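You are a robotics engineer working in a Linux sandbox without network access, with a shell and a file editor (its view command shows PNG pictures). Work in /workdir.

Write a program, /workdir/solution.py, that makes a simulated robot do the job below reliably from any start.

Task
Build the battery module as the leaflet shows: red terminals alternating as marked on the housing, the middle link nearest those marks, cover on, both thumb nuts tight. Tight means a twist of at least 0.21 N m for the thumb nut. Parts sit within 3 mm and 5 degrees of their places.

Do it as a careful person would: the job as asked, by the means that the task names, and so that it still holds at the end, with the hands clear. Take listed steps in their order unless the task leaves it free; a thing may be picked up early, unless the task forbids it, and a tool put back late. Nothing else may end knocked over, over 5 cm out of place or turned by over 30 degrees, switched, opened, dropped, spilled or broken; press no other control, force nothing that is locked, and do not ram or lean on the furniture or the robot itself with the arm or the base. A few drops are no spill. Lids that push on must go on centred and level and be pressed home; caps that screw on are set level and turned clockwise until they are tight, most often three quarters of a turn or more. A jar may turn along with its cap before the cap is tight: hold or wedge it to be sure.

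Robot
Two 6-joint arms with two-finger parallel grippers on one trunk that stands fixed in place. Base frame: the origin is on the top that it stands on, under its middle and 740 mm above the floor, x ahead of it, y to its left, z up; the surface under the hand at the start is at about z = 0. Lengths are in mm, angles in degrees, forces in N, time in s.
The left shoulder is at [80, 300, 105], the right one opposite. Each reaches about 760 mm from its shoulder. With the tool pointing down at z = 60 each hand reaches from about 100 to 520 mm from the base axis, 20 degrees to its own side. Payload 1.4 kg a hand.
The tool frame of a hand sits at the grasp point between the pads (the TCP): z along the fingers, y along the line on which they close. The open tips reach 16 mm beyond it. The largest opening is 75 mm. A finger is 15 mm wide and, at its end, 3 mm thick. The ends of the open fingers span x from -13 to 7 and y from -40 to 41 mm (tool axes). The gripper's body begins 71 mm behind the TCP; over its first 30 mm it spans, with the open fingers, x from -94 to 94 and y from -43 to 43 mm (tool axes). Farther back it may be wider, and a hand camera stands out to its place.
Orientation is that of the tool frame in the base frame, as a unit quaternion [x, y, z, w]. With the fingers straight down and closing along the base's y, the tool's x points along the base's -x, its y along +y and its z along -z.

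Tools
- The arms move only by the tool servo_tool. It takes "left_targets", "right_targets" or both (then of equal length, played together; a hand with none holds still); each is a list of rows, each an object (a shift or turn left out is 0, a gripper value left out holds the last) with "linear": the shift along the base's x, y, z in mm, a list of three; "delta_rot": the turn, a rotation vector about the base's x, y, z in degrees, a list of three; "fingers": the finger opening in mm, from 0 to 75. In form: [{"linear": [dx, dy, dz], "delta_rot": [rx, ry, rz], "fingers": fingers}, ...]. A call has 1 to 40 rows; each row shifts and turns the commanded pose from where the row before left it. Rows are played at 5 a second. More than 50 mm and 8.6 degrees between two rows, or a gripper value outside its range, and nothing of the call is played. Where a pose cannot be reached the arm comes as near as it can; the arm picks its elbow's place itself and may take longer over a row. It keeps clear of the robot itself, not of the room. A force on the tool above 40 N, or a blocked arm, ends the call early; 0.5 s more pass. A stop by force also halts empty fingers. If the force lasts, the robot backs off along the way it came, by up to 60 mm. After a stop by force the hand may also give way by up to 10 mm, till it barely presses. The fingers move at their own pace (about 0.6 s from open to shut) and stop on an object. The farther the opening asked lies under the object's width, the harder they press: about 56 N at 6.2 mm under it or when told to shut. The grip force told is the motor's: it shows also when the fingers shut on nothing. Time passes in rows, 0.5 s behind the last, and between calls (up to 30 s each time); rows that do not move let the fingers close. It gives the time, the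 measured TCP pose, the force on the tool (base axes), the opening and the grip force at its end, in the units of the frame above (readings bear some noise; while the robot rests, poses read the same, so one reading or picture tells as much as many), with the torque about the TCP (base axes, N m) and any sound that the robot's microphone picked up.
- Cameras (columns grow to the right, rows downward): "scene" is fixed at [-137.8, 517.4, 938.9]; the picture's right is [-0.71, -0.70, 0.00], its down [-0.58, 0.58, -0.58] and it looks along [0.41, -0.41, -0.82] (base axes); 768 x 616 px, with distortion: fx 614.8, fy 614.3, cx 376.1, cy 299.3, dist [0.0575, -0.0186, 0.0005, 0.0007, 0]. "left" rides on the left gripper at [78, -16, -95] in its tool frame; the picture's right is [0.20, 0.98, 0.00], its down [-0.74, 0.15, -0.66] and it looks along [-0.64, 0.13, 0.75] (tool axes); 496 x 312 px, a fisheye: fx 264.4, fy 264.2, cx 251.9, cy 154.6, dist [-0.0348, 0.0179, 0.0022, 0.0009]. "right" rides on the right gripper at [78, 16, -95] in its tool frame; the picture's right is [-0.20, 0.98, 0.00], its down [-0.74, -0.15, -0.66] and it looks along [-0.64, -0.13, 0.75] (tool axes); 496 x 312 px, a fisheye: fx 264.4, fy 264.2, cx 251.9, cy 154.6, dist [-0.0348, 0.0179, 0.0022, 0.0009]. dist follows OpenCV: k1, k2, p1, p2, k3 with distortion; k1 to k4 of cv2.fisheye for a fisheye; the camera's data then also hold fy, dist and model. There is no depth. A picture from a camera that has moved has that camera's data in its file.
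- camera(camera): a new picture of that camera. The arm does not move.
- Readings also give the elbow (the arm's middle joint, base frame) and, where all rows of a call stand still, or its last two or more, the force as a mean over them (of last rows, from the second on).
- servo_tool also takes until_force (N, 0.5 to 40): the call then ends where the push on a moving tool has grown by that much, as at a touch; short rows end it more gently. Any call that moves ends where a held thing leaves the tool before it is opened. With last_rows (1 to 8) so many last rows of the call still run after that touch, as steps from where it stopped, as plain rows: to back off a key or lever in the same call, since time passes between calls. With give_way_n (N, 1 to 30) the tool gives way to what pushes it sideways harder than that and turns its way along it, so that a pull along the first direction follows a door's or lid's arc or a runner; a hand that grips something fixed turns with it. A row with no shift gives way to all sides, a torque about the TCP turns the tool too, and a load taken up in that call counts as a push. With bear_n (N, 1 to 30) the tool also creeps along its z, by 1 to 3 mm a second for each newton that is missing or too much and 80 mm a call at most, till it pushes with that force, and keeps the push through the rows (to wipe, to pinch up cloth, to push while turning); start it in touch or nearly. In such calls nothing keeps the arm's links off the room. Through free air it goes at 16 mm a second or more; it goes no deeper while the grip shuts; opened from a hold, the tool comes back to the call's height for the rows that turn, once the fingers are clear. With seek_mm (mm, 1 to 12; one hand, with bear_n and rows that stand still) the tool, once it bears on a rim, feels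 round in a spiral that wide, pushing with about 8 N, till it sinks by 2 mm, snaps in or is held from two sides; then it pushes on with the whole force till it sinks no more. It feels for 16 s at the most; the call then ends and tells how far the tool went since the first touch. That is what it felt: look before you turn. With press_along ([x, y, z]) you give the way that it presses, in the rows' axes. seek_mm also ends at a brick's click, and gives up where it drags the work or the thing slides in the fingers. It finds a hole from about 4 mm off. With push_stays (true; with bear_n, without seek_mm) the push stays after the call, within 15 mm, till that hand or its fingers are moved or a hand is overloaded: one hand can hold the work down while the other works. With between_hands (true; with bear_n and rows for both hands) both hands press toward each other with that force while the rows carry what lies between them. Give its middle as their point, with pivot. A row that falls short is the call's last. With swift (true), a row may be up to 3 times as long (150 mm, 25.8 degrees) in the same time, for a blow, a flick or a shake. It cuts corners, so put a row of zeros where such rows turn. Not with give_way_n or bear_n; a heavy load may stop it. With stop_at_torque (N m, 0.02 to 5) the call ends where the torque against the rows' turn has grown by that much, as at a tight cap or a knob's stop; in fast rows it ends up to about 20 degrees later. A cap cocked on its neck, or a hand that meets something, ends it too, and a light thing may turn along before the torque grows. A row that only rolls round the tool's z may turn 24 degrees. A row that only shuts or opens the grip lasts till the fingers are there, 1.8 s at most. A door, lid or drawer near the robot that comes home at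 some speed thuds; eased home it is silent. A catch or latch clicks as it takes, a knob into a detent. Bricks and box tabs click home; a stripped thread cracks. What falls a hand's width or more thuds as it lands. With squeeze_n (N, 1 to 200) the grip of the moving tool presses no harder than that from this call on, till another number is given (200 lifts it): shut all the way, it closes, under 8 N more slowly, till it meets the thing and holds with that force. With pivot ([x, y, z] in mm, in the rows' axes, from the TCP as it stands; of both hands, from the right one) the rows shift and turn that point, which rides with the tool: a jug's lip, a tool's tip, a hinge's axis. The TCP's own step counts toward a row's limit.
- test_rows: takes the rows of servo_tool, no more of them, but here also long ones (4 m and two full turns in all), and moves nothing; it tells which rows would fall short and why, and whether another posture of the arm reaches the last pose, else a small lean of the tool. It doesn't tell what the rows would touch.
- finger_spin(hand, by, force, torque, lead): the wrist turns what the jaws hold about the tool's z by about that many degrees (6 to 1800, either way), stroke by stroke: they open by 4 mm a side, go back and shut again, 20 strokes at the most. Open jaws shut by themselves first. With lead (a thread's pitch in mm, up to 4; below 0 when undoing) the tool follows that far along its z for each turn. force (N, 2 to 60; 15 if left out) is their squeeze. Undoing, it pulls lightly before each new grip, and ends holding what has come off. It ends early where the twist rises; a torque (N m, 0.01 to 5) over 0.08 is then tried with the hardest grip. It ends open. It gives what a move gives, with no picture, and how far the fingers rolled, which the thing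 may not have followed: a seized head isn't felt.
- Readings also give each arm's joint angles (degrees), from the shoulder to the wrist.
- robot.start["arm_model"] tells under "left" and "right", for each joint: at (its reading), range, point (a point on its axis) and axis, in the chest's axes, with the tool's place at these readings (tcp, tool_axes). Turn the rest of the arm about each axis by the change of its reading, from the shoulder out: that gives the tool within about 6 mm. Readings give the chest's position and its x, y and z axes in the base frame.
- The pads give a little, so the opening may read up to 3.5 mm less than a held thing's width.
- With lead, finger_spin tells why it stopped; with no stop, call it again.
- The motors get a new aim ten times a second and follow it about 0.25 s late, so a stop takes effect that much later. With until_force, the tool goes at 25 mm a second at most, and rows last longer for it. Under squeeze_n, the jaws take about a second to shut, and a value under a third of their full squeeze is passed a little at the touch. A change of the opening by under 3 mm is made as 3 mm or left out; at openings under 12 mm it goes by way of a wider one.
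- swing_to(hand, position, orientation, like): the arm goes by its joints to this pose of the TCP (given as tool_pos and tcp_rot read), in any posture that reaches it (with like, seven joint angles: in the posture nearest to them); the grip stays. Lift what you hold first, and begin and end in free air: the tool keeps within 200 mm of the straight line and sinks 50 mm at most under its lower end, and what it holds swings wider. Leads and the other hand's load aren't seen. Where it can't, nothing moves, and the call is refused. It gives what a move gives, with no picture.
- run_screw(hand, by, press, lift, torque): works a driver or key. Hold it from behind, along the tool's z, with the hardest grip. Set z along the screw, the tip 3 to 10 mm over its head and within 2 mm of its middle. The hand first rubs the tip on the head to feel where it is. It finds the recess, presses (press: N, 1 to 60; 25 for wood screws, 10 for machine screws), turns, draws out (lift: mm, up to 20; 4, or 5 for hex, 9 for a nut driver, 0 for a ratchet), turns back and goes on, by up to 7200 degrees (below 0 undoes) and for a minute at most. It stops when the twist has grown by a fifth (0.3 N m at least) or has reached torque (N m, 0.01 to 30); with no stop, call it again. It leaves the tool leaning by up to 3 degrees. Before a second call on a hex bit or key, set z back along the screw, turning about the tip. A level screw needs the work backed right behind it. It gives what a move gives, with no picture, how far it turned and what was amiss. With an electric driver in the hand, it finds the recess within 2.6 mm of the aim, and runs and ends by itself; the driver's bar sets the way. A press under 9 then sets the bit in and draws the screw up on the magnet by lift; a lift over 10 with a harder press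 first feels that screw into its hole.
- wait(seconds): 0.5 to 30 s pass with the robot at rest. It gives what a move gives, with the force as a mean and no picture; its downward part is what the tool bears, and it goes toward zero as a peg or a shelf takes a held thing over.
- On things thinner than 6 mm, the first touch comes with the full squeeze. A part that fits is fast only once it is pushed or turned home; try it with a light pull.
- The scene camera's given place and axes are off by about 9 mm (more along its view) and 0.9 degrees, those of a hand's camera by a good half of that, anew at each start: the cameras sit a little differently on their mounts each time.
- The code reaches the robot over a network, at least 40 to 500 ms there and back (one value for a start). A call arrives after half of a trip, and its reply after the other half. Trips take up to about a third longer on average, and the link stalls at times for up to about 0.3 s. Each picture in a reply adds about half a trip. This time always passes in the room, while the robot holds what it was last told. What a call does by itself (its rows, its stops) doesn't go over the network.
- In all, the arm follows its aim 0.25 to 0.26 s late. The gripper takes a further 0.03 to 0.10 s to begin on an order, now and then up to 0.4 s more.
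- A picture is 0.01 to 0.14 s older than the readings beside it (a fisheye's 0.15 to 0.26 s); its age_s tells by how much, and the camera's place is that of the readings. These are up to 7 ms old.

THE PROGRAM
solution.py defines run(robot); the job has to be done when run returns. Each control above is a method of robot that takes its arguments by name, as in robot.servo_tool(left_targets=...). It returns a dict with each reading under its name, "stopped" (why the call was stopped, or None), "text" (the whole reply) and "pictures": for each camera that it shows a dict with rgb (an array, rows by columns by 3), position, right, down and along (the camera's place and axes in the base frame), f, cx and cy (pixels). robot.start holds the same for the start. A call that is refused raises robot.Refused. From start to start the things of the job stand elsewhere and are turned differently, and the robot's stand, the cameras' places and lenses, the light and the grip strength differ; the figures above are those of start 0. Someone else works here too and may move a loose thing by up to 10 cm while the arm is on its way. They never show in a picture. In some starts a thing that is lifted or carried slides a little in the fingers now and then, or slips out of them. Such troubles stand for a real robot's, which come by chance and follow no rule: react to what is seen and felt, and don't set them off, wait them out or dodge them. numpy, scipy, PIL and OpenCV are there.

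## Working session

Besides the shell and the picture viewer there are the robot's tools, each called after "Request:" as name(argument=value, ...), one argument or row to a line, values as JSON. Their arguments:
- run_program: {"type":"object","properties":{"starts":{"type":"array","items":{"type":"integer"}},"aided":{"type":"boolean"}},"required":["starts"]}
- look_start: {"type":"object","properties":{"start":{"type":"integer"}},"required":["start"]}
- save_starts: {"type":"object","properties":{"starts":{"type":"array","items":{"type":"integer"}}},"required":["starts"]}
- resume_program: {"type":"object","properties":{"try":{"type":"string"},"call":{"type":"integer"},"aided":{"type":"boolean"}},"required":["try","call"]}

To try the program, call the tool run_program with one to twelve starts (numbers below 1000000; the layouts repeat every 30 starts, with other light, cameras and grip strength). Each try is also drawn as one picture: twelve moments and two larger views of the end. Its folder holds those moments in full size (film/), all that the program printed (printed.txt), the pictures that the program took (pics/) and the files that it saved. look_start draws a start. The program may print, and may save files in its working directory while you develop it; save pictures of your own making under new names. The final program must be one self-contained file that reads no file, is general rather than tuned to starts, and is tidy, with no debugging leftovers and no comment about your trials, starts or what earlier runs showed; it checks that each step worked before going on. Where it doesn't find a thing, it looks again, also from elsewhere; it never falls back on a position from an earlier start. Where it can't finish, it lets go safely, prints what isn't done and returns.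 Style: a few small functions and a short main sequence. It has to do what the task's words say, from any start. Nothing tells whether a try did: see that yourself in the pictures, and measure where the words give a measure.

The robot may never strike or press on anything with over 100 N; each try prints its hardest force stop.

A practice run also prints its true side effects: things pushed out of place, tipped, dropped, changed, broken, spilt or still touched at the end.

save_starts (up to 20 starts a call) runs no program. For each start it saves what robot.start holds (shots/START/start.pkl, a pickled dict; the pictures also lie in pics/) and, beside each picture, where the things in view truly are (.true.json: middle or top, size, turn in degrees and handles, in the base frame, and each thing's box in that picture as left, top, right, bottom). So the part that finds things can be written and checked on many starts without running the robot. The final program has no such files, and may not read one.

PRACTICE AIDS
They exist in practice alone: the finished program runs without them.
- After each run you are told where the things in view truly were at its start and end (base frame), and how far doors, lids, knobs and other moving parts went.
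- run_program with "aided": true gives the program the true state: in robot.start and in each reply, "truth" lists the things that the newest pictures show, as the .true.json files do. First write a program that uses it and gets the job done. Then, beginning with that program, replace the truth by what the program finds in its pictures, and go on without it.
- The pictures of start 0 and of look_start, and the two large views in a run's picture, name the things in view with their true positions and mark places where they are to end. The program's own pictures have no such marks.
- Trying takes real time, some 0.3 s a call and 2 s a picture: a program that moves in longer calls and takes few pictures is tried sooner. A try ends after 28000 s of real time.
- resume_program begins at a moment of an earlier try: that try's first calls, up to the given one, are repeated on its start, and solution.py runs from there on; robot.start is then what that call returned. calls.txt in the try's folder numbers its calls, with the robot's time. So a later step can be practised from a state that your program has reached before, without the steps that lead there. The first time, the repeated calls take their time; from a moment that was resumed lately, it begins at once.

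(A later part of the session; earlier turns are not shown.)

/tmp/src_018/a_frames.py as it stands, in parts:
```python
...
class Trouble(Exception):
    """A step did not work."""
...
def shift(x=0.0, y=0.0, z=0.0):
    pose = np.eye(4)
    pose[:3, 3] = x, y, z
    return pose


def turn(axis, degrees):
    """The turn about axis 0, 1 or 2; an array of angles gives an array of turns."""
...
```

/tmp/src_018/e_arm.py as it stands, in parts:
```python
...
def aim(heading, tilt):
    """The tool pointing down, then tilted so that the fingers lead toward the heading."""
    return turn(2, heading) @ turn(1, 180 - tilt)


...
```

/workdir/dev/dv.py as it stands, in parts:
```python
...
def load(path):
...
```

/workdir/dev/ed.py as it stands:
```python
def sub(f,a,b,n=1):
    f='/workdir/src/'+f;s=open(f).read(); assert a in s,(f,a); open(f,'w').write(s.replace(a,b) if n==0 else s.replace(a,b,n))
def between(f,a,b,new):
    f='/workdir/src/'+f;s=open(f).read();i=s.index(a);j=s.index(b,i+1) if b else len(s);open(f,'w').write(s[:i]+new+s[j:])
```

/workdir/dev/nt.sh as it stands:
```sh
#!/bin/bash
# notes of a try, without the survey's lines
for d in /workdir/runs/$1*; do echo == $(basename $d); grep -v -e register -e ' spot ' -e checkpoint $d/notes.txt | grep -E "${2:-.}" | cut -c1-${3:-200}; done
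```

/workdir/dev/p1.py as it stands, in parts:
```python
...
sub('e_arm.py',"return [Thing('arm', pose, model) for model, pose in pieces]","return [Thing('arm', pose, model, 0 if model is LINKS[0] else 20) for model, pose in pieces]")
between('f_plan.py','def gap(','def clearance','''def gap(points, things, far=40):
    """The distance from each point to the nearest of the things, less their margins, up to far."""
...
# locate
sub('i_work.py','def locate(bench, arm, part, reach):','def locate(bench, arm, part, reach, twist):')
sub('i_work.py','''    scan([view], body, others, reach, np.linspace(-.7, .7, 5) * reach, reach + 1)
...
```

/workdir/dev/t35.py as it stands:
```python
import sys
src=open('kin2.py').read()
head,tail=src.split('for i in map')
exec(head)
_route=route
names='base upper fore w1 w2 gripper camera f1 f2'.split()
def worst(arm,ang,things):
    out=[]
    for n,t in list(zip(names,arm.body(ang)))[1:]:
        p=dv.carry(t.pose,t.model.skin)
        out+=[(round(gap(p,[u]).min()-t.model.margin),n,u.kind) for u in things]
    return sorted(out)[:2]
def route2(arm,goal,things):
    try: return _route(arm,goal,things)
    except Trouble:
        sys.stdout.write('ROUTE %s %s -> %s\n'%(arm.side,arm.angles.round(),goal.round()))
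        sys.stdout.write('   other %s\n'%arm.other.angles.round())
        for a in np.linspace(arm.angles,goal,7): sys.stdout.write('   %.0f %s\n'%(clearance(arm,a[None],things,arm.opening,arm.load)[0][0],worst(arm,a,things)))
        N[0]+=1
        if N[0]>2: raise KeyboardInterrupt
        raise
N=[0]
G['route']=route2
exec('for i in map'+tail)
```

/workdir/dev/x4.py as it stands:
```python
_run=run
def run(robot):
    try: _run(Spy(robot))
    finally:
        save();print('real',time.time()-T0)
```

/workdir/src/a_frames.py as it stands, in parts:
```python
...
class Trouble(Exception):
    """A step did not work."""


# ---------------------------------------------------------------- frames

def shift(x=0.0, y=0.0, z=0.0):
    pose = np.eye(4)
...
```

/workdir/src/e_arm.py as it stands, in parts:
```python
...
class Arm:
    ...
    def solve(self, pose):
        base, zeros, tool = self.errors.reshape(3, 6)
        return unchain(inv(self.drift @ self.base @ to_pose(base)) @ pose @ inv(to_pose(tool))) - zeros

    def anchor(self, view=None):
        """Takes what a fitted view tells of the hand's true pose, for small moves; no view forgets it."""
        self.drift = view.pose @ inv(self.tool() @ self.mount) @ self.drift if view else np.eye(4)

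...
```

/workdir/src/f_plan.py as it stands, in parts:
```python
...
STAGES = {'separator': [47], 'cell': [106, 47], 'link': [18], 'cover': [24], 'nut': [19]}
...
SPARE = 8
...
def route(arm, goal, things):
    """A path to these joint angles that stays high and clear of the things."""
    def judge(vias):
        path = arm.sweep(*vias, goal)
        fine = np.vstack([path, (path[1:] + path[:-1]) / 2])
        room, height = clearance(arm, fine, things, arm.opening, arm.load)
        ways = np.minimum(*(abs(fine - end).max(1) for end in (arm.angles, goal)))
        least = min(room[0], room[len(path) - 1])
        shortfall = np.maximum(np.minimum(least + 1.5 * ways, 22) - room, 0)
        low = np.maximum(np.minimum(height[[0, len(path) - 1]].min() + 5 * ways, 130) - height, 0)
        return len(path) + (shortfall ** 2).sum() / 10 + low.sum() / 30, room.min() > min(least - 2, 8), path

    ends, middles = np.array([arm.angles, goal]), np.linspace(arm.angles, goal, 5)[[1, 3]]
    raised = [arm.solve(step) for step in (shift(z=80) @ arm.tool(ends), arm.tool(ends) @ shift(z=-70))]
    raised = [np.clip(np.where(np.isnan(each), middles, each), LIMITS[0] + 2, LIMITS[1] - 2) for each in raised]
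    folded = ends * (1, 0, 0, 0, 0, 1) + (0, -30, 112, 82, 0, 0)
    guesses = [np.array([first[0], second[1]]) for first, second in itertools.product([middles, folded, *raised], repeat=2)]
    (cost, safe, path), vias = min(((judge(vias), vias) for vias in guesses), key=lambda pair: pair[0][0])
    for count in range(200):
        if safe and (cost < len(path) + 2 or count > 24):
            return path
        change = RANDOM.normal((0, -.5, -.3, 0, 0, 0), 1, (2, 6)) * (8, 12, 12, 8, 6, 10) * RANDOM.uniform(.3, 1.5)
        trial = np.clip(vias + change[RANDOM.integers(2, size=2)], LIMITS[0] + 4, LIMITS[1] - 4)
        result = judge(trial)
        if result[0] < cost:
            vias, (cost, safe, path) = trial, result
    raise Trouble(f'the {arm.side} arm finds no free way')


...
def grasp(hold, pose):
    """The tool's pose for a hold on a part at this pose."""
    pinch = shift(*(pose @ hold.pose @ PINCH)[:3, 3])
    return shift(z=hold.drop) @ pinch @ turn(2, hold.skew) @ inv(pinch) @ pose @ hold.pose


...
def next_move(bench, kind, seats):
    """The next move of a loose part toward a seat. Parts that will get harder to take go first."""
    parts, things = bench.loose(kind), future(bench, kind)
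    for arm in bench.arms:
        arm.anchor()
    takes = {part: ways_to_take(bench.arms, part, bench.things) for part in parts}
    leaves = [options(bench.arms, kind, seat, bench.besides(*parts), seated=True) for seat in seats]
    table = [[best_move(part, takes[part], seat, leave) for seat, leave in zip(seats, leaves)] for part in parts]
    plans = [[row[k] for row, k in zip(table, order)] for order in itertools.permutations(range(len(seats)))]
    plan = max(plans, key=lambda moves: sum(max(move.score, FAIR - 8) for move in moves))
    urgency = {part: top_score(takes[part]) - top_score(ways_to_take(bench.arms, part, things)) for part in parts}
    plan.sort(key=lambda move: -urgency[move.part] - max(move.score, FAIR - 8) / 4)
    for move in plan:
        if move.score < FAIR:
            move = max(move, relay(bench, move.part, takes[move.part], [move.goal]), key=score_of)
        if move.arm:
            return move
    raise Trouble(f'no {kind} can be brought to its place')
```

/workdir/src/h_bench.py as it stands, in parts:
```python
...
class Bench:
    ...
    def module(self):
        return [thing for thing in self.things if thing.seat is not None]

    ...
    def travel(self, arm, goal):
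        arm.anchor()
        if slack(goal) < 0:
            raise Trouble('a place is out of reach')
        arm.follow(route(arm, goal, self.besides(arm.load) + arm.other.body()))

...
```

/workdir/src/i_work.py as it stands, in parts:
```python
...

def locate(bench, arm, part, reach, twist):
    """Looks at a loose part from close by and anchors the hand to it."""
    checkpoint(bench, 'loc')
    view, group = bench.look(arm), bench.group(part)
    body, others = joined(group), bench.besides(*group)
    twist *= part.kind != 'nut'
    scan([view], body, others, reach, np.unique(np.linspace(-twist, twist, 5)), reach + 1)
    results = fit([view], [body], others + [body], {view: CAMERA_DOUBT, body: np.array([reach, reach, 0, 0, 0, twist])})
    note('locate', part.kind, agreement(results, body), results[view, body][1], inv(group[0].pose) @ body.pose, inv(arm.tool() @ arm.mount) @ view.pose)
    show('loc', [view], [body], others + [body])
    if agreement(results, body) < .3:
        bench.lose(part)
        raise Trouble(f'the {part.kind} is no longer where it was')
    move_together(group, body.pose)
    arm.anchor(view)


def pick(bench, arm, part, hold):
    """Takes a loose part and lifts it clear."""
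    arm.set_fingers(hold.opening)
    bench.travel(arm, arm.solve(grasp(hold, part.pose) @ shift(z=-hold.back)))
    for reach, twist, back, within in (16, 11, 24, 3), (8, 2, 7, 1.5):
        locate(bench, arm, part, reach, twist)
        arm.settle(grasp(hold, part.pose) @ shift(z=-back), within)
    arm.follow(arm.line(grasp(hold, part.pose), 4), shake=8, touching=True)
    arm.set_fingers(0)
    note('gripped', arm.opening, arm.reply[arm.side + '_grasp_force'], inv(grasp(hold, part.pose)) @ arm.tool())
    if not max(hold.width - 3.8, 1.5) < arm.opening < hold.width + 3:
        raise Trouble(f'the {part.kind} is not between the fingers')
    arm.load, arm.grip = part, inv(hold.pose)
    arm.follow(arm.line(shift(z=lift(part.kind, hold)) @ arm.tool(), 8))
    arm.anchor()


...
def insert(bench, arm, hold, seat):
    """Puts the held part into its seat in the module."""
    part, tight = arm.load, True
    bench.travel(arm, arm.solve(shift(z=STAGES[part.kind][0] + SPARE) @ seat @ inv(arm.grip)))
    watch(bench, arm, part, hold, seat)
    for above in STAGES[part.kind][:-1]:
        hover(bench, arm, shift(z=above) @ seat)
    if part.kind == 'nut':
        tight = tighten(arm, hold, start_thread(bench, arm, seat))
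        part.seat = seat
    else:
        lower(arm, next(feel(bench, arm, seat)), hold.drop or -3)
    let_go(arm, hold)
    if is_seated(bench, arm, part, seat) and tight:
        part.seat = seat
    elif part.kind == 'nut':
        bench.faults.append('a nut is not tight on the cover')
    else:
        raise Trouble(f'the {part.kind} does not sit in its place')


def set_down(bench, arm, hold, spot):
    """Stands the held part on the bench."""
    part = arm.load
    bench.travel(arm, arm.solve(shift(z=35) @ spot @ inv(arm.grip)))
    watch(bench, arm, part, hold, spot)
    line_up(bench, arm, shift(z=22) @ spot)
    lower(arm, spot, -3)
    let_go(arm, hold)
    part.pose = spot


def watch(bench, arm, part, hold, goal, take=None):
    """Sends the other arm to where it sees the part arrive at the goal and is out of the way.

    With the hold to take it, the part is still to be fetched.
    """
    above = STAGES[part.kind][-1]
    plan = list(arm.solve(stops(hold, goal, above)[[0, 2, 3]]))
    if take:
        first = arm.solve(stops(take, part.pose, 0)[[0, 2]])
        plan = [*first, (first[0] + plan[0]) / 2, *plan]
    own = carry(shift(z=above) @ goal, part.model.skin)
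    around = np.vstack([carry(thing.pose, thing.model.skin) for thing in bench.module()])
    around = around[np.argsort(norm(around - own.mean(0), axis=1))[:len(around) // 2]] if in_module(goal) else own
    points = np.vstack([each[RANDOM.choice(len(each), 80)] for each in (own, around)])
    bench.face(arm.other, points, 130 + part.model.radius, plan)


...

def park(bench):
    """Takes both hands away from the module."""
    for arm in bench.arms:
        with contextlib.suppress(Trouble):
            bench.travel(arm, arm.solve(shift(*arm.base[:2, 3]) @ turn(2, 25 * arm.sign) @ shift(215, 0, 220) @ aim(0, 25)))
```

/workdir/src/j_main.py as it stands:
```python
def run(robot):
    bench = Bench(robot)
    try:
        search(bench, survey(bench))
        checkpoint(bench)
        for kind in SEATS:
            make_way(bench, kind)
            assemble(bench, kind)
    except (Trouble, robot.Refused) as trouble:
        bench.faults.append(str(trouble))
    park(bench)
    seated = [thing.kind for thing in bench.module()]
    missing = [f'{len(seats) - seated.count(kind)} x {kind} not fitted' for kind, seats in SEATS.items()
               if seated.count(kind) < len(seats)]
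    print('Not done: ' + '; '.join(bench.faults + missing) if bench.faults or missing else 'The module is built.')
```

```bash
cd /workdir/dev; export OMP_NUM_THREADS=1 OPENBLAS_NUM_THREADS=1; cat > p2.py <<'E'
from ed import *
sub('a_frames.py','''    """A step did not work."""
''','''    """A step did not work."""


class Barred(Trouble):
    """An arm has no free way."""
''')
sub('f_plan.py',"raise Trouble(f'the {arm.side} arm finds no free way')","raise Barred(f'the {arm.side} arm finds no free way')")
sub('i_work.py','''def locate(''','''def park(bench, arm):
    """Takes a hand away from the module."""
    with contextlib.suppress(Trouble):
        bench.travel(arm, arm.solve(shift(*arm.base[:2, 3]) @ turn(2, 25 * arm.sign) @ shift(215, 0, 220) @ aim(0, 25)))


def approach(bench, arm, tool):
    """Takes the working hand to this pose; if its way is barred, the other arm first goes aside."""
    arm.anchor()
    try:
        bench.travel(arm, arm.solve(tool))
    except Barred:
        park(bench, arm.other)
        bench.travel(arm, arm.solve(tool))


def locate(''')
sub('i_work.py',"bench.travel(arm, arm.solve(grasp(hold, part.pose) @ shift(z=-hold.back)))","approach(bench, arm, grasp(hold, part.pose) @ shift(z=-hold.back))")
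sub('i_work.py',"bench.travel(arm, arm.solve(shift(z=STAGES[part.kind][0] + SPARE) @ seat @ inv(arm.grip)))","approach(bench, arm, shift(z=STAGES[part.kind][0] + SPARE) @ seat @ inv(arm.grip))")
sub('i_work.py',"bench.travel(arm, arm.solve(shift(z=35) @ spot @ inv(arm.grip)))","approach(bench, arm, shift(z=35) @ spot @ inv(arm.grip))")
sub('i_work.py',"plan = [*first, (first[0] + plan[0]) / 2, *plan]","plan = [first[1], *np.linspace(first[0], plan[0], 6)[:-1], *plan]")
between('i_work.py','def park(bench):',None,'')
sub('j_main.py',"    park(bench)\n","    for arm in bench.arms:\n        park(bench, arm)\n")
E
python3 p2.py; sed -i 's/        park(b)$/        [park(b,a) for a in b.arms]/' kin2.py; tail -5 ../src/i_work.py; (timeout 300 python3 t35.py 37 44 > o1.txt &); timeout 300 python3 t35.py 36 > o2.txt; sleep 45; cat o1.txt o2.txt; python3 build.py spy.py x4.py
```

```text
        if not open_seats(bench, kind):
            return
    raise Trouble(f'not every {kind} gets into its place')


37 seL seL seL ceL ceL ceL >ceL ceL liL liL liL coL nuL nuL rows 2638 151s
36 seL seL seL ceL >ceL ceL >ceL ceL >ceL ceL liL liL liL coL nuL nuL rows 3136 167s
```

Request:
run_program(
  starts=[66,68,89],
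  aided=true,
)

```text
start 66: the program ran to its end; ended at 1901 s after 661 calls; force stops 0; side effects: mod nut1 is still touched; picture: runs/020_start66/film.png
truly, at the start (base frame, mm): small cell middle [447.0, 463.0, 54.0], turned 179.0 degrees; small cell middle [562.0, 387.0, 54.0], turned -17.0 degrees; small cell middle [651.0, 383.0, 54.0], turned -17.0 degrees; small cell middle [538.0, 546.0, 54.0], turned 10.0 degrees; cell separator middle [323.0, -51.0, 55.0], turned -154.0 degrees; cell link middle [125.0, 65.0, 9.0], turned -23.0 degrees; cell separator middle [285.0, -69.0, 55.0], turned -154.0 degrees; cell link middle [194.0, 88.0, 9.0], turned -61.0 degrees; cell separator middle [247.0, -88.0, 55.0], turned -154.0 degrees; cell link middle [64.0, 128.0, 9.0], turned -171.0 degrees; module cover middle [299.0, 348.0, 13.0], turned -114.0 degrees; thumb nut middle [701.0, 447.0, 8.0], turned 2.0 degrees; thumb nut middle [206.0, 193.0, 8.0], turned 169.0 degrees; slotted holder middle [285.0, -69.0, 17.0], turned -154.0 degrees; leaflet middle [589.0, -12.0, 133.0], turned -135.0 degrees; module housing middle [405.0, 161.0, 77.0], turned -135.0 degrees
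truly, at the end (base frame, mm): small cell middle [365.0, 120.0, 70.0], turned 45.0 degrees; small cell middle [392.0, 147.0, 70.0], turned -135.0 degrees; small cell middle [446.0, 200.0, 70.0], turned -135.0 degrees; small cell middle [419.0, 174.0, 70.0], turned 45.0 degrees; cell separator middle [432.0, 187.0, 63.0], turned -135.0 degrees; cell link middle [444.0, 176.0, 123.0], turned 45.0 degrees; cell separator middle [379.0, 134.0, 63.0], turned -135.0 degrees; cell link middle [390.0, 122.0, 123.0], turned -135.0 degrees; cell separator middle [406.0, 161.0, 63.0], turned -135.0 degrees; cell link middle [393.0, 171.0, 123.0], turned 45.0 degrees; module cover middle [405.0, 160.0, 145.0], turned -135.0 degrees; thumb nut middle [701.0, 447.0, 8.0], turned 2.0 degrees; thumb nut middle [265.0, 394.0, 202.0], turned -178.0 degrees; module housing middle [405.0, 160.0, 77.0], turned -135.0 degrees; slotted holder middle [285.0, -69.0, 17.0], turned -154.0 degrees
Mishap: stopped in row 6 (left hand): the held thing left the tool; the commanded pose is now the measured one
Mishap: the cell is no longer where it was
Mishap: a move is out of reach
Mishap: a move is out of reach
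Mishap: a place is out of reach
Mishap: a move is out of reach
Mishap: a move is out of reach
Mishap: a place is out of reach
Not done: the nut stays in the hand; 2 x nut not fitted
real 1807.2874057292938

start 68: the program ran to its end; ended at 3951 s after 1370 calls; force stops 0; side effects: none; picture: runs/020_start68/film.png
truly, at the start (base frame, mm): small cell middle [14.0, 133.0, 54.0], turned -18.0 degrees; small cell middle [518.0, 453.0, 54.0], turned -77.0 degrees; small cell middle [167.0, 313.0, 54.0], turned -33.0 degrees; small cell middle [334.0, 437.0, 54.0], turned 29.0 degrees; cell separator middle [466.0, -74.0, 55.0], turned -122.0 degrees; cell link middle [270.0, -99.0, 9.0], turned -46.0 degrees; cell separator middle [444.0, -109.0, 55.0], turned -122.0 degrees; cell link middle [339.0, -90.0, 9.0], turned 78.0 degrees; cell separator middle [422.0, -145.0, 55.0], turned -122.0 degrees; cell link middle [176.0, -161.0, 9.0], turned 14.0 degrees; module cover middle [251.0, 158.0, 13.0], turned -89.0 degrees; thumb nut middle [491.0, 373.0, 8.0], turned 3.0 degrees; thumb nut middle [244.0, -21.0, 8.0], turned -97.0 degrees; module housing middle [373.0, 150.0, 77.0], turned -90.0 degrees; slotted holder middle [444.0, -109.0, 17.0], turned -122.0 degrees; leaflet middle [634.0, 122.0, 133.0], turned -89.0 degrees
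truly, at the end (base frame, mm): small cell middle [373.0, 169.0, 70.0], turned 90.0 degrees; small cell middle [373.0, 131.0, 70.0], turned -90.0 degrees; small cell middle [373.0, 207.0, 70.0], turned -90.0 degrees; small cell middle [373.0, 93.0, 70.0], turned 90.0 degrees; cell separator middle [374.0, 150.0, 63.0], turned -90.0 degrees; cell link middle [389.0, 188.0, 123.0], turned 88.0 degrees; cell separator middle [373.0, 112.0, 63.0], turned -90.0 degrees; cell link middle [389.0, 112.0, 123.0], turned 90.0 degrees; cell separator middle [374.0, 189.0, 63.0], turned -90.0 degrees; cell link middle [357.0, 150.0, 123.0], turned 91.0 degrees; module cover middle [374.0, 151.0, 145.0], turned -90.0 degrees; thumb nut middle [373.0, 47.0, 145.0], turned -28.0 degrees; thumb nut middle [373.0, 253.0, 145.0], turned -34.0 degrees; module housing middle [373.0, 150.0, 77.0], turned -90.0 degrees; slotted holder middle [444.0, -109.0, 17.0], turned -122.0 degrees
Mishap: stopped in row 5 (left hand): the held thing left the tool; the commanded pose is now the measured one
Mishap: stopped in row 6 (left hand): the held thing left the tool; the commanded pose is now the measured one
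Mishap: the cell does not go into its place
Mishap: the cell does not go into its place
Mishap: the link is no longer where it was
Mishap: the cover does not go into its place
Nut tightened with 0.42 N m
Nut tightened with 0.48 N m
The module is built.
real 3790.1099054813385

start 89: the program ran to its end; ended at 584 s after 206 calls; force stops 0; side effects: none; picture: runs/020_start89/film.png
truly, at the start (base frame, mm): small cell middle [488.0, 350.0, 54.0], turned 97.0 degrees; small cell middle [602.0, 304.0, 54.0], turned 102.0 degrees; small cell middle [337.0, 507.0, 54.0], turned 126.0 degrees; small cell middle [521.0, 426.0, 54.0], turned 148.0 degrees; cell separator middle [318.0, -80.0, 55.0], turned -154.0 degrees; cell link middle [141.0, 235.0, 9.0], turned 25.0 degrees; cell separator middle [280.0, -98.0, 55.0], turned -154.0 degrees; cell link middle [207.0, -20.0, 9.0], turned -93.0 degrees; cell separator middle [242.0, -117.0, 55.0], turned -154.0 degrees; cell link middle [16.0, -94.0, 9.0], turned -66.0 degrees; module cover middle [313.0, 255.0, 13.0], turned -137.0 degrees; thumb nut middle [342.0, 393.0, 8.0], turned -69.0 degrees; thumb nut middle [170.0, 149.0, 8.0], turned 35.0 degrees; module housing middle [405.0, 161.0, 77.0], turned -135.0 degrees; slotted holder middle [280.0, -98.0, 17.0], turned -154.0 degrees; leaflet middle [579.0, 66.0, 133.0], turned -134.0 degrees
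truly, at the end (base frame, mm): small cell middle [418.0, 174.0, 70.0], turned 45.0 degrees; small cell middle [602.0, 304.0, 54.0], turned 102.0 degrees; small cell middle [365.0, 120.0, 70.0], turned 45.0 degrees; small cell middle [521.0, 426.0, 54.0], turned 148.0 degrees; cell separator middle [378.0, 134.0, 63.0], turned -135.0 degrees; cell link middle [141.0, 235.0, 9.0], turned 25.0 degrees; cell separator middle [405.0, 161.0, 63.0], turned -135.0 degrees; cell link middle [207.0, -20.0, 9.0], turned -93.0 degrees; cell separator middle [432.0, 188.0, 63.0], turned -135.0 degrees; cell link middle [16.0, -94.0, 9.0], turned -66.0 degrees; module cover middle [313.0, 255.0, 13.0], turned -137.0 degrees; thumb nut middle [342.0, 393.0, 8.0], turned -69.0 degrees; thumb nut middle [170.0, 149.0, 8.0], turned 35.0 degrees; module housing middle [405.0, 161.0, 77.0], turned -135.0 degrees; slotted holder middle [280.0, -98.0, 17.0], turned -154.0 degrees
Mishap: a move fell short
Not done: not in sight: cell; 3 x cell not fitted; 3 x link not fitted; 1 x cover not fitted; 2 x nut not fitted
real 507.31603384017944
```

```bash
cd /workdir/dev; ./nt.sh 020_start89 'MOVE|MISHAP|placed|tap|gripped|locate|lowered|measure|miss' 200 | tail -32; grep ' spot ' ../runs/020_start89/notes.txt | tail -12
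```

```text
[93 c281 r248] tap 0 [0 -0.5 43.6 0.1 0 -0.1] [0 0 0 0 0 -0.]
[94 c285 r251] lowered 27 [-0.3 0 27.8 -0.1 0 0 ] [1.5 0.3 0 ]
[95 c289 r255] lowered -3 [0.2 -0.6 0.1 -0.5 -0.2 -0.1] [-0.5 -0.5 -0.2]
[99 c294 r260] measure separator 0.87 [(38, 39), (202, 359), (27, 28), (167, 235)] [0 0 -1 0 0 -0.] [-0.1 0 -0.5 -0.4 0.2 -0.2] [0.1 -0.1 0 0 0 0 ] [0 0.3 0.2 0.1 0 0 ]
[99 c294 r260] placed 0.87 [-0.1 0 -0.5 -0.4 0.2 -0.2]
[99 c294 r265] MOVE cell left (89,270,26) 60 0 17 -6.49 [327.1 516.9 0 0 0 127.6] [359.6 127.8 16 0 0 45.9]
[103 c309 r273] locate cell 0.74 128 [-1.1 1.9 0 0 0 -0.6] [0.1 -1.2 0.6 0.2 0 0.1]
[105 c314 r277] locate cell 0.75 152 [-1.5 0.5 0 0 0 0 ] [0 -0.4 0.3 0.1 0 0 ]
[108 c323 r281] gripped 25.50 52.50 [-0.8 -0.3 0.4 0.1 -0.2 0 ]
[113 c337 r297] measure cell 0.70 [(116, 169), (92, 142), (53, 63), (188, 237)] [0 0 0 0 0 -0.] [0.4 0.1 0.4 0 0.1 0.5] [0.4 0.8 0 0.1 -0.1 -0.1] [-0.1 0.6 0.4 0.2 0 0 ]
[113 c337 r297] miss [2.96 2.7 -4.76 1.32 0.15 0.58]
[117 c346 r304] measure cell 0.72 [(116, 168), (81, 125), (57, 66), (190, 237)] [0 0.4 0.9 0 0 0 ] [0.2 0.5 0.6 0.2 0 0 ] [0.3 0.7 -0.4 0.1 -0.1 -0.1] [-0.1 0.1 0.5 0 0 0 ]
[117 c346 r304] miss [-0.81 0.21 -0.66 0.25 -0.05 -0.01]
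[120 c352 r311] measure cell 0.70 [(119, 172), (188, 272), (43, 51), (192, 236)] [0 1.3 0.5 0 0 0 ] [-0.1 0.7 0.3 0.1 0.1 0.1] [0.1 0.2 0.1 0.1 0 0 ] [0.2 -0.2 1.3 0.1 0 -0.1]
[120 c352 r311] miss [-1.15 1.55 0.46 0.17 -0.01 0.24]
[122 c361 r318] tap 0 [0 0 44.8 -0.1 -0.1 0 ] [0 0 0 0 0 0.]
[123 c365 r321] lowered 27 [0.2 0.2 27.3 0.1 0 0 ] [0.1 0.1 -4.8]
[124 c368 r324] lowered 17 [0.4 -0.1 18 0 0 0.1] [1.6 0.1 -1.4]
[128 c372 r330] measure cell 0.67 [(70, 108), (119, 196), (45, 54), (198, 247)] [0 0 1 0 0 0.] [0 1.1 0.6 0.8 0.4 -0.1] [0.1 -0.1 -0.1 -0.1 0 0 ] [0.1 0 0.3 0 0 0 ]
[128 c372 r330] placed 0.67 [0 1.1 0.6 0.8 0.4 -0.1]
[128 c372 r331] MOVE cell left (89,270,30) 60 0 17 -7.44 [482.1 359.9 0 0 0 97.6] [412.9 182.8 16 0 0 45.9]
[131 c381 r337] locate cell 0.70 119 [0.4 0.9 0 0 0 0.2] [0.1 -0.8 0.3 0.2 -0.1 -0.2]
[134 c390 r341] locate cell 0.69 138 [-1.4 0.5 0 0 0 -0.7] [0 -0.8 0.3 -0.1 0 0.1]
[137 c398 r346] gripped 25.50 52.70 [-0.1 0.2 -1.1 0 -0.1 -0.1]
[143 c414 r367] measure cell 0.64 [(84, 132), (46, 86), (59, 82), (119, 156)] [0 -3.1 0.1 -2 0 0 ] [-0.6 -0.9 -1.4 0.3 0.7 0.1] [0.3 0 0.4 0.1 0 0 ] [-0.2 0.5 -0.1 0.1 0 0 ]
[143 c414 r367] miss [-0.01 2.49 -6.35 1.59 1.09 0.1 ]
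[146 c420 r376] measure cell 0.63 [(89, 137), (93, 202), (31, 46), (124, 152)] [0 -2.6 1 -2 0 0 ] [-0.2 -0.5 -0.1 -0.5 0 -0.4] [-0.1 0.2 0.4 0.1 -0.1 0.1] [0 -0.1 0.2 0 0 0 ]
[146 c420 r376] miss [-0.19 1.47 -0.62 -0.36 0.03 -0.45]
[148 c429 r383] tap 0 [0.2 -0.5 43.5 0 0 0 ] [0 0 0 0 0 0.]
[149 c433 r387] lowered 27 [0 0.1 27.7 -0.1 0 0 ] [3.8 -0.4 -0.7]
[150 c436 r390] lowered 17 [-0.2 -0.1 18.4 -0.1 -0.1 -0.1] [4.4 -0.1 -1 ]
[151 c438 r392] MISHAP a move fell short
[25 c54 r59] spot nut [163.6 154.2 0 0 0 -2.7] 0.65 3
[25 c54 r59] spot nut [332.5 401.4 0 0 0 -0.7] 0.63 3
[167 c474 r420] spot cell [559.5 253.8 0 0 0 -34.1] 0.08 3
[172 c494 r436] spot cell [555.8 263.2 0 0 0 169 ] 0.05 3
[176 c506 r443] spot cell [526.4 466.1 0 0 0 -25.7] 0.31 3
[180 c514 r451] spot cell [526.4 466.1 0 0 0 -25.7] 0.31 3
[184 c523 r458] spot cell [526.4 466.1 0 0 0 -25.7] 0.31 3
[188 c535 r467] spot cell [616.2 418.2 0 0 0 75.9] 0.03 3
[188 c535 r467] spot cell [526.4 466.1 0 0 0 -25.7] 0.31 3
[192 c544 r475] spot cell [573.3 401.5 0 0 0 -105.7] 0.06 3
[196 c555 r484] spot cell [610.7 403.6 0 0 0 -76.2] 0.05 3
[200 c565 r494] spot cell [611.8 403.9 0 0 0 -73.2] 0.05 3
```

View /workdir/runs/020_start89/film.png

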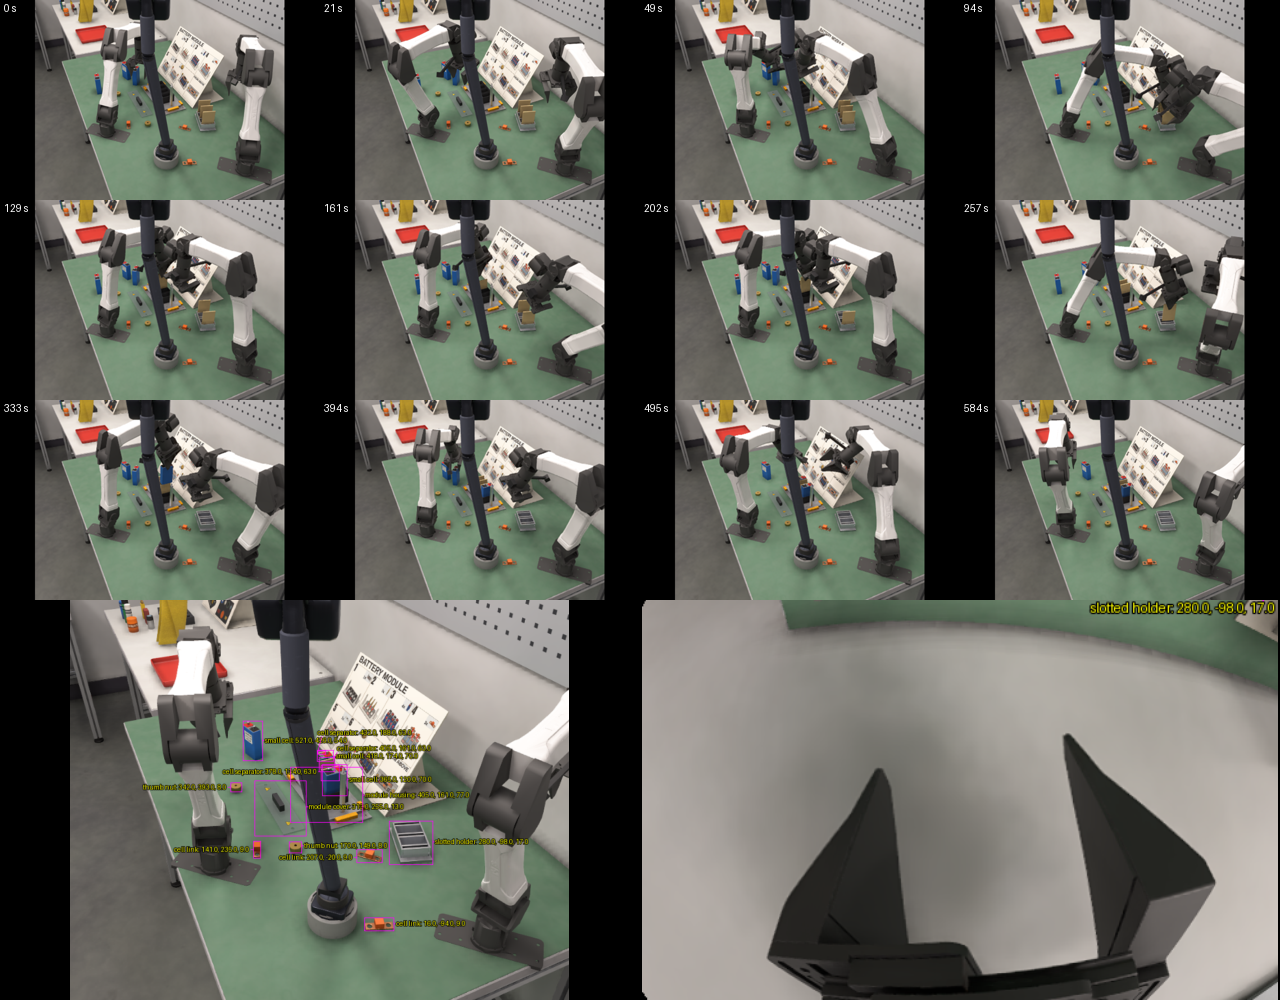

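```bash
cd /workdir/dev; cat > lg.py <<'E'
import pickle,sys
L=pickle.load(open('/workdir/runs/%s/log.pkl'%sys.argv[1],'rb'))
for k in range(int(sys.argv[2]),int(sys.argv[3])+1):
    n,kw,r=L[k]
    if n=='camera': print(k,'camera',kw['camera']);continue
    s='left' if 'left_targets' in kw else 'right';rows=kw[s+'_targets']
    print(k,s,len(rows),[x['fingers'] for x in rows if 'fingers' in x],r[s+'_tool_pos'],r[s+'_joint angles'],r[s+'_grip_width'],r[s+'_contact_force'],[(a[:12],v) for a,v in r.items() if 'reach' in a or 'sound' in a],r.get('stopped') or '')
E
python3 lg.py 020_start89 148 154; ./nt.sh 020_start66 'MOVE|MISHAP|placed|tap|gripped' 200 | cut -c1-150
```

```text
148 left 15 [] [414.9, 178.8, 153.3] [15.1, 7.9, 0.0, 91.2, 55.6, 74.8, -25.9] 25.5 [1.2, 0.4, -3.1] [] 
149 left 15 [] [414.2, 178.8, 137.5] [15.0, 7.5, 0.0, 95.3, 51.9, 74.8, -25.9] 25.5 [3.8, -0.4, -0.7] [] 
150 left 13 [] [414.0, 178.5, 128.2] [15.1, 7.5, 0.0, 97.5, 49.7, 74.8, -25.9] 25.5 [4.4, -0.1, -1.0] [] 
151 left 2 [36] [414.0, 179.3, 127.6] [15.0, 7.6, 0.0, 97.5, 49.8, 74.8, -26.0] 35.7 [0.4, 0.1, 0.0] [('left hand ou', "row 1 (row 1: the arm can't take that pose from this posture; short by 0.0 mm and 3.0 degrees)")] 
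152 left 1 [] [414.0, 179.3, 127.6] [15.0, 7.6, 0.0, 97.5, 49.8, 74.8, -26.0] 35.7 [0.6, 0.9, 0.0] [] 
153 left 2 [47.7] [414.0, 179.3, 127.6] [15.0, 7.6, 0.0, 97.5, 49.8, 74.8, -26.0] 47.6 [0.2, -0.4, 0.6] [] 
154 left 5 [] [420.9, 180.3, 166.9] [14.5, 6.5, 0.0, 90.6, 54.6, 74.4, -26.5] 47.6 [0.1, -1.0, -4.3] [] 
== 020_start66
[30 c79 r81] MOVE separator left (72,90,18) 60 0 0 -2.93 [247.7 -90.4 8 0 0 26.9] [401.6 161.7 16 0 0 46 ]
[41 c123 r110] gripped 3.00 50.70 [-0.5 -0.9 -1.1 0 -0.2 0.2]
[50 c155 r140] tap 0 [-0.1 0 44 0.1 0 0 ] [0 0 0 0 0 0.]
[56 c166 r153] placed 0.76 [0.2 -0.5 -0.8 0.1 -0.2 0.2]
[56 c166 r153] MOVE separator left (72,90,18) 60 0 0 -3.19 [283.9 -69.6 8 0 0 27.5] [375 134.1 16 0 0 46 ]
[65 c191 r170] gripped 3.00 50.60 [0.8 0.2 0.9 0.1 0.2 0 ]
[73 c217 r199] tap 0 [0.3 0.3 43 0.1 0 0 ] [0 0 0 0 0 -0.]
[79 c228 r213] placed 0.85 [0.4 -0.7 -0.1 0.3 -0.1 0 ]
[79 c228 r213] MOVE separator left (72,90,22) 60 0 0 -3.15 [321.3 -51 8 0 0 27.4] [428.2 189.2 16 0 0 46 ]
[88 c252 r232] gripped 3.00 51.00 [0 0.4 -0.1 0 0.1 0 ]
[102 c290 r271] tap 0 [-0.2 0.6 43.5 0.2 0 0.1] [0 0 0 0 0 0.]
[108 c302 r281] placed 0.80 [-0.5 -0.1 -0.4 -0.2 -0.2 0 ]
[108 c302 r286] MOVE cell left (89,270,30) 60 0 17 -7.89 [440 465.5 0 0 0 178.9] [361.7 120.3 16 0 0 46 ]
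[118 c337 r308] gripped 25.70 51.10 [-0.5 0.1 0.1 0 -0.1 -0.2]
[132 c374 r347] tap 0 [0.2 0.2 43.8 0 0 0.1] [0 0 0 0 0 -0.]
[137 c392 r365] tap 1 [-0.6 -0.3 43.6 0.1 0.1 -0.2] [0 0 0 0 0 -0.]
[143 c403 r377] placed 0.62 [0.9 0.6 0.7 0.2 0 0.5]
[143 c403 r379] MOVE cell left (85,0,30) 60 0 0 -11.08 [557.2 392.4 0 0 0 -16 ] [430.2 495 0 0 0 -24.8]
[153 c431 r398] gripped 55.60 51.30 [0.1 0.6 -1 0 -0.2 -0.1]
[168 c468 r430] MOVE cell left (89,90,26) 60 0 17 -7.08 [430.2 495 0 0 0 -24.8] [388.3 147.9 16 0 0 -134 ]
[177 c492 r444] gripped 25.70 50.70 [-1.9 0.2 -3.4 0.3 -0.4 -0.1]
[192 c531 r482] tap 0 [0.8 -0.2 43.2 -0.2 -0.3 -0.2] [0 0 0 0 0 0.]
[198 c542 r493] placed 0.61 [-0.5 0.4 0.1 0.1 -0.2 -0.1]
[198 c542 r495] MOVE cell left (85,0,46) 60 0 0 -13.82 [645.6 390.3 0 0 0 -16.2] [450.9 436.3 0 0 0 -8 ]
[208 c570 r512] gripped 55.60 50.80 [1.5 -0.5 1.2 0.1 0.1 0.1]
[220 c604 r543] MOVE cell left (89,90,30) 60 0 17 -8.13 [450.9 436.3 0 0 0 -8 ] [441.5 203 16 0 0 -134 ]
[230 c633 r556] gripped 25.90 50.80 [0.1 -0.2 -1.1 0.2 0 0 ]
[246 c676 r602] tap 0 [0.1 -0.2 45.1 0.1 0.1 0 ] [0 0 0 0 0 -0.]
[252 c687 r614] placed 0.64 [0.6 -0.1 -0.3 0 -0.3 0.1]
[252 c687 r615] MOVE cell left (85,0,34) 60 0 0 -11.46 [525.3 552.3 0 0 0 11.2] [431.9 487 0 0 0 84.4]
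[263 c723 r636] gripped 55.90 51.00 [0.7 0.7 0.4 0.1 0 0 ]
[274 c755 r665] MOVE cell left (89,270,30) 60 0 17 -7.48 [431.9 487 0 0 0 84.4] [414.9 175.4 16 0 0 46 ]
[284 c786 r686] gripped 25.90 50.90 [-0.6 -0.4 -2.1 0 -0.1 0.1]
[286 c791 r691] MISHAP stopped in row 6 (left hand): the held thing left the tool; the commanded pose is now the measured one
[291 c799 r700] MOVE cell left (85,180,30) 60 0 0 -11.40 [436.3 479.7 0 0 0 -90.3] [455.8 404.1 0 0 0 128.4]
[295 c814 r708] MISHAP the cell is no longer where it was
[300 c823 r716] MOVE cell left (89,270,30) 60 0 17 -7.41 [418.6 482.3 0 0 0 89.9] [414.9 175.4 16 0 0 46 ]
[311 c855 r736] gripped 25.90 51.40 [-1.2 0.5 -3.1 -0.2 -0.3 0.1]
[325 c890 r774] tap 0 [-0.2 -0.7 44.8 -0.2 0 0 ] [0 0 0 0 0 -0.]
[328 c900 r782] tap 1 [-0.6 -0.4 44 0.1 0 -0.2] [0 0 0 0 0 -0.]
[333 c918 r800] tap 2 [1 1 43.4 0.1 0 0.1] [0 0 0 0 0 -0.]
[338 c937 r816] tap 3 [-0.5 0.8 44.7 -0.1 0 0 ] [0 0 0 0 0 -0.]
[345 c956 r833] tap 4 [-0.3 -3.4 44 0.1 0.1 0 ] [0 0 0 0 0 -0.]
[348 c967 r844] tap 5 [0.5 3.4 44.1 0.1 0.1 0.1] [0 0 0 0 0 -0.]
[351 c978 r854] tap 6 [-2.2 0.4 43.6 0.3 0 -0.1] [0 0 0 0 0 -0.]
[353 c985 r863] tap 7 [1.6 -2.8 44.5 -0.3 -0.1 0 ] [0 0 0 0 0 -0.]
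[360 c1005 r885] tap 8 [-0.8 3.8 43.7 0.1 0.1 0 ] [0 0 0 0 0 -0.]
[364 c1020 r903] tap 9 [-1.5 -2.4 43.9 0.2 0.1 0.1] [0 0 0 0 0 -0.]
[369 c1038 r920] tap 10 [1.1 2.2 44 0 0.1 0 ] [0 0 0 0 0 -0.]
[373 c1052 r937] tap 11 [-2 1.6 43.7 0.1 0 0 ] [0 0 0 0 0 -0.]
[378 c1064 r954] tap 12 [1.2 -3.1 42.6 0.3 0.1 0 ] [0 0 0 0 0 -0.]
[382 c1078 r968] tap 13 [-0.2 4.6 43.9 0 0.1 0 ] [0 0 0 0 0 -0.]
[386 c1093 r982] tap 14 [-1.7 -1.8 43.5 0.2 0 0.1] [0 0 0 0 0 -0.]
[389 c1104 r992] tap 15 [2.1 -0.1 42.9 0.2 0.2 0 ] [0 0 0 0 0 -0.]
[395 c1120 r1010] tap 16 [-0.5 0.9 43.4 0.2 0.1 -0.2] [0 0 0 0 0 -0.]
[398 c1131 r1022] tap 17 [-0.3 -0.2 42.5 0.3 0.2 0 ] [0 0 0 0 0 -0.]
[400 c1138 r1030] tap 18 [0.4 2.1 43.4 0.1 -0.1 0 ] [0 0 0 0 0 -0.]
[405 c1156 r1049] tap 19 [-1.6 0.9 42.4 0.3 0.1 -0.1] [0 0 0 0 0 -0.]
[412 c1175 r1070] tap 20 [0 -1.5 43.5 0 0.1 -0.1] [0 0 0 0 0 -0.]
[416 c1189 r1083] tap 21 [0.1 2.9 44.3 0 0 0.1] [0 0 0 0 0 -0.]
[418 c1197 r1089] tap 22 [-0.7 -3.2 43 -0.1 0 0 ] [0 0 0 0 0 -0.]
[420 c1204 r1096] tap 23 [2 0.4 43.1 0 0.1 0 ] [0 0 0 0 0 -0.]
[426 c1215 r1107] placed 0.63 [-0.3 0.5 -0.1 0.2 0.2 0 ]
[426 c1215 r1110] MOVE link left (15,90,22) 60 0 0 -6.00 [121.2 60.6 0 0 0 158.5] [439.7 178.1 114 0 0 -134 ]
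[435 c1242 r1129] gripped 17.00 51.40 [-0.2 -0.4 -0.3 0 -0.1 -0.1]
[444 c1271 r1161] tap 0 [0.9 0.6 15 -0.2 0 -0.9] [0.4 0.3 0 0 0 -0.7]
[450 c1281 r1175] placed 0.62 [-0.5 -0.7 0.2 1.2 -0.4 -0.6]
[450 c1281 r1176] MOVE link left (15,90,22) 60 0 0 -6.95 [190.5 85.2 0 0 0 119.5] [386.5 123 114 0 0 46 ]
[460 c1313 r1198] gripped 17.00 50.60 [0.5 0.6 0.7 -0.1 -0.1 0 ]
[468 c1338 r1223] tap 0 [0.4 -0.6 14.7 0 0 -1.1] [0.4 -0.3 0 0 0 -1 ]
[474 c1348 r1236] placed 0.61 [0.5 -0.2 0.4 -0.7 0.1 -0.5]
[474 c1348 r1236] MOVE link left (14,0,30) 60 0 0 -9.87 [57.9 125.4 0 0 0 9.9] [390.1 172.8 114 0 0 -134 ]
[483 c1376 r1254] gripped 16.20 51.20 [0.8 -0.3 0.3 0 0 0 ]
[493 c1415 r1294] tap 0 [0.5 0.4 14.9 0.1 -0.1 0.1] [0.1 0.3 0 0 0 0 ]
[499 c1425 r1308] placed 0.56 [0.2 -0.4 -0.3 0.1 0.5 -1 ]
[499 c1425 r1310] MOVE cover left (19,90,22) 60 0 0 -3.20 [293.4 348.3 0 0 0 -113.3] [401.6 161.7 132.5 0 0 -134 ]
[509 c1459 r1330] gripped 59.40 51.20 [0.8 -0.2 -0.3 0.1 0.1 -0.2]
[518 c1484 r1357] tap 0 [0 0.1 21.1 -0.1 0 0 ] [0 0 0 0 0 0.]
[522 c1499 r1369] tap 1 [0.8 0.6 21.8 0 0.1 -0.1] [0 0 0 0 0 0.]
[528 c1509 r1379] placed 0.63 [0 0.3 -0.6 0 -0.2 0.4]
[528 c1509 r1382] MOVE nut left (15,0,34) 60 0 0 -7.12 [200.7 190 0 0 0 -0.6] [472.8 235.4 137.5 0 0 16 ]
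[537 c1539 r1399] gripped 25.10 50.70 [-0.8 -0.6 -1 0.2 -0.1 -0.1]
[561 c1605 r1472] tap 0 [-0.6 1 15.8 0.1 -0.1 0 ] [0 0 0 0 0 -0.]
[566 c1623 r1492] tap 1 [1.6 -0.3 13.8 0 0.2 0 ] [0 0 0 0 0 -0.]
[571 c1641 r1509] tap 2 [0.3 1.1 16.6 0 0.1 0 ] [0 0 0 0 0 -0.]
[574 c1652 r1521] tap 3 [-0.9 -1.2 17 -0.1 -0.1 -0.1] [0 0 0 0 0 -0.]
[592 c1698 r1573] tap 4 [1.7 0.5 14.8 0.1 0.2 -0.1] [0 0 0 0 0 -0.]
[593 c1701 r1578] MISHAP a move is out of reach
[617 c1761 r1640] tap 0 [-1 -0.1 15.6 0 0.1 -0.1] [0 0 0 0 0 -0.]
[619 c1768 r1649] tap 1 [1.7 0 16.3 -0.1 -0.2 0 ] [0 0 0 0 0 -0.]
[621 c1775 r1659] tap 2 [0.2 0.3 16.4 -0.1 -0.3 0 ] [0 0 0 0 0 -0.]
[623 c1783 r1669] tap 3 [-0.9 -0.5 15.7 0.1 -0.1 0 ] [0 0 0 0 0 -0.]
[635 c1808 r1700] MISHAP a move is out of reach
[638 c1816 r1708] MISHAP a place is out of reach
[646 c1836 r1734] MISHAP a move is out of reach
[655 c1875 r1782] MISHAP a move is out of reach
[657 c1881 r1788] MISHAP a place is out of reach
```

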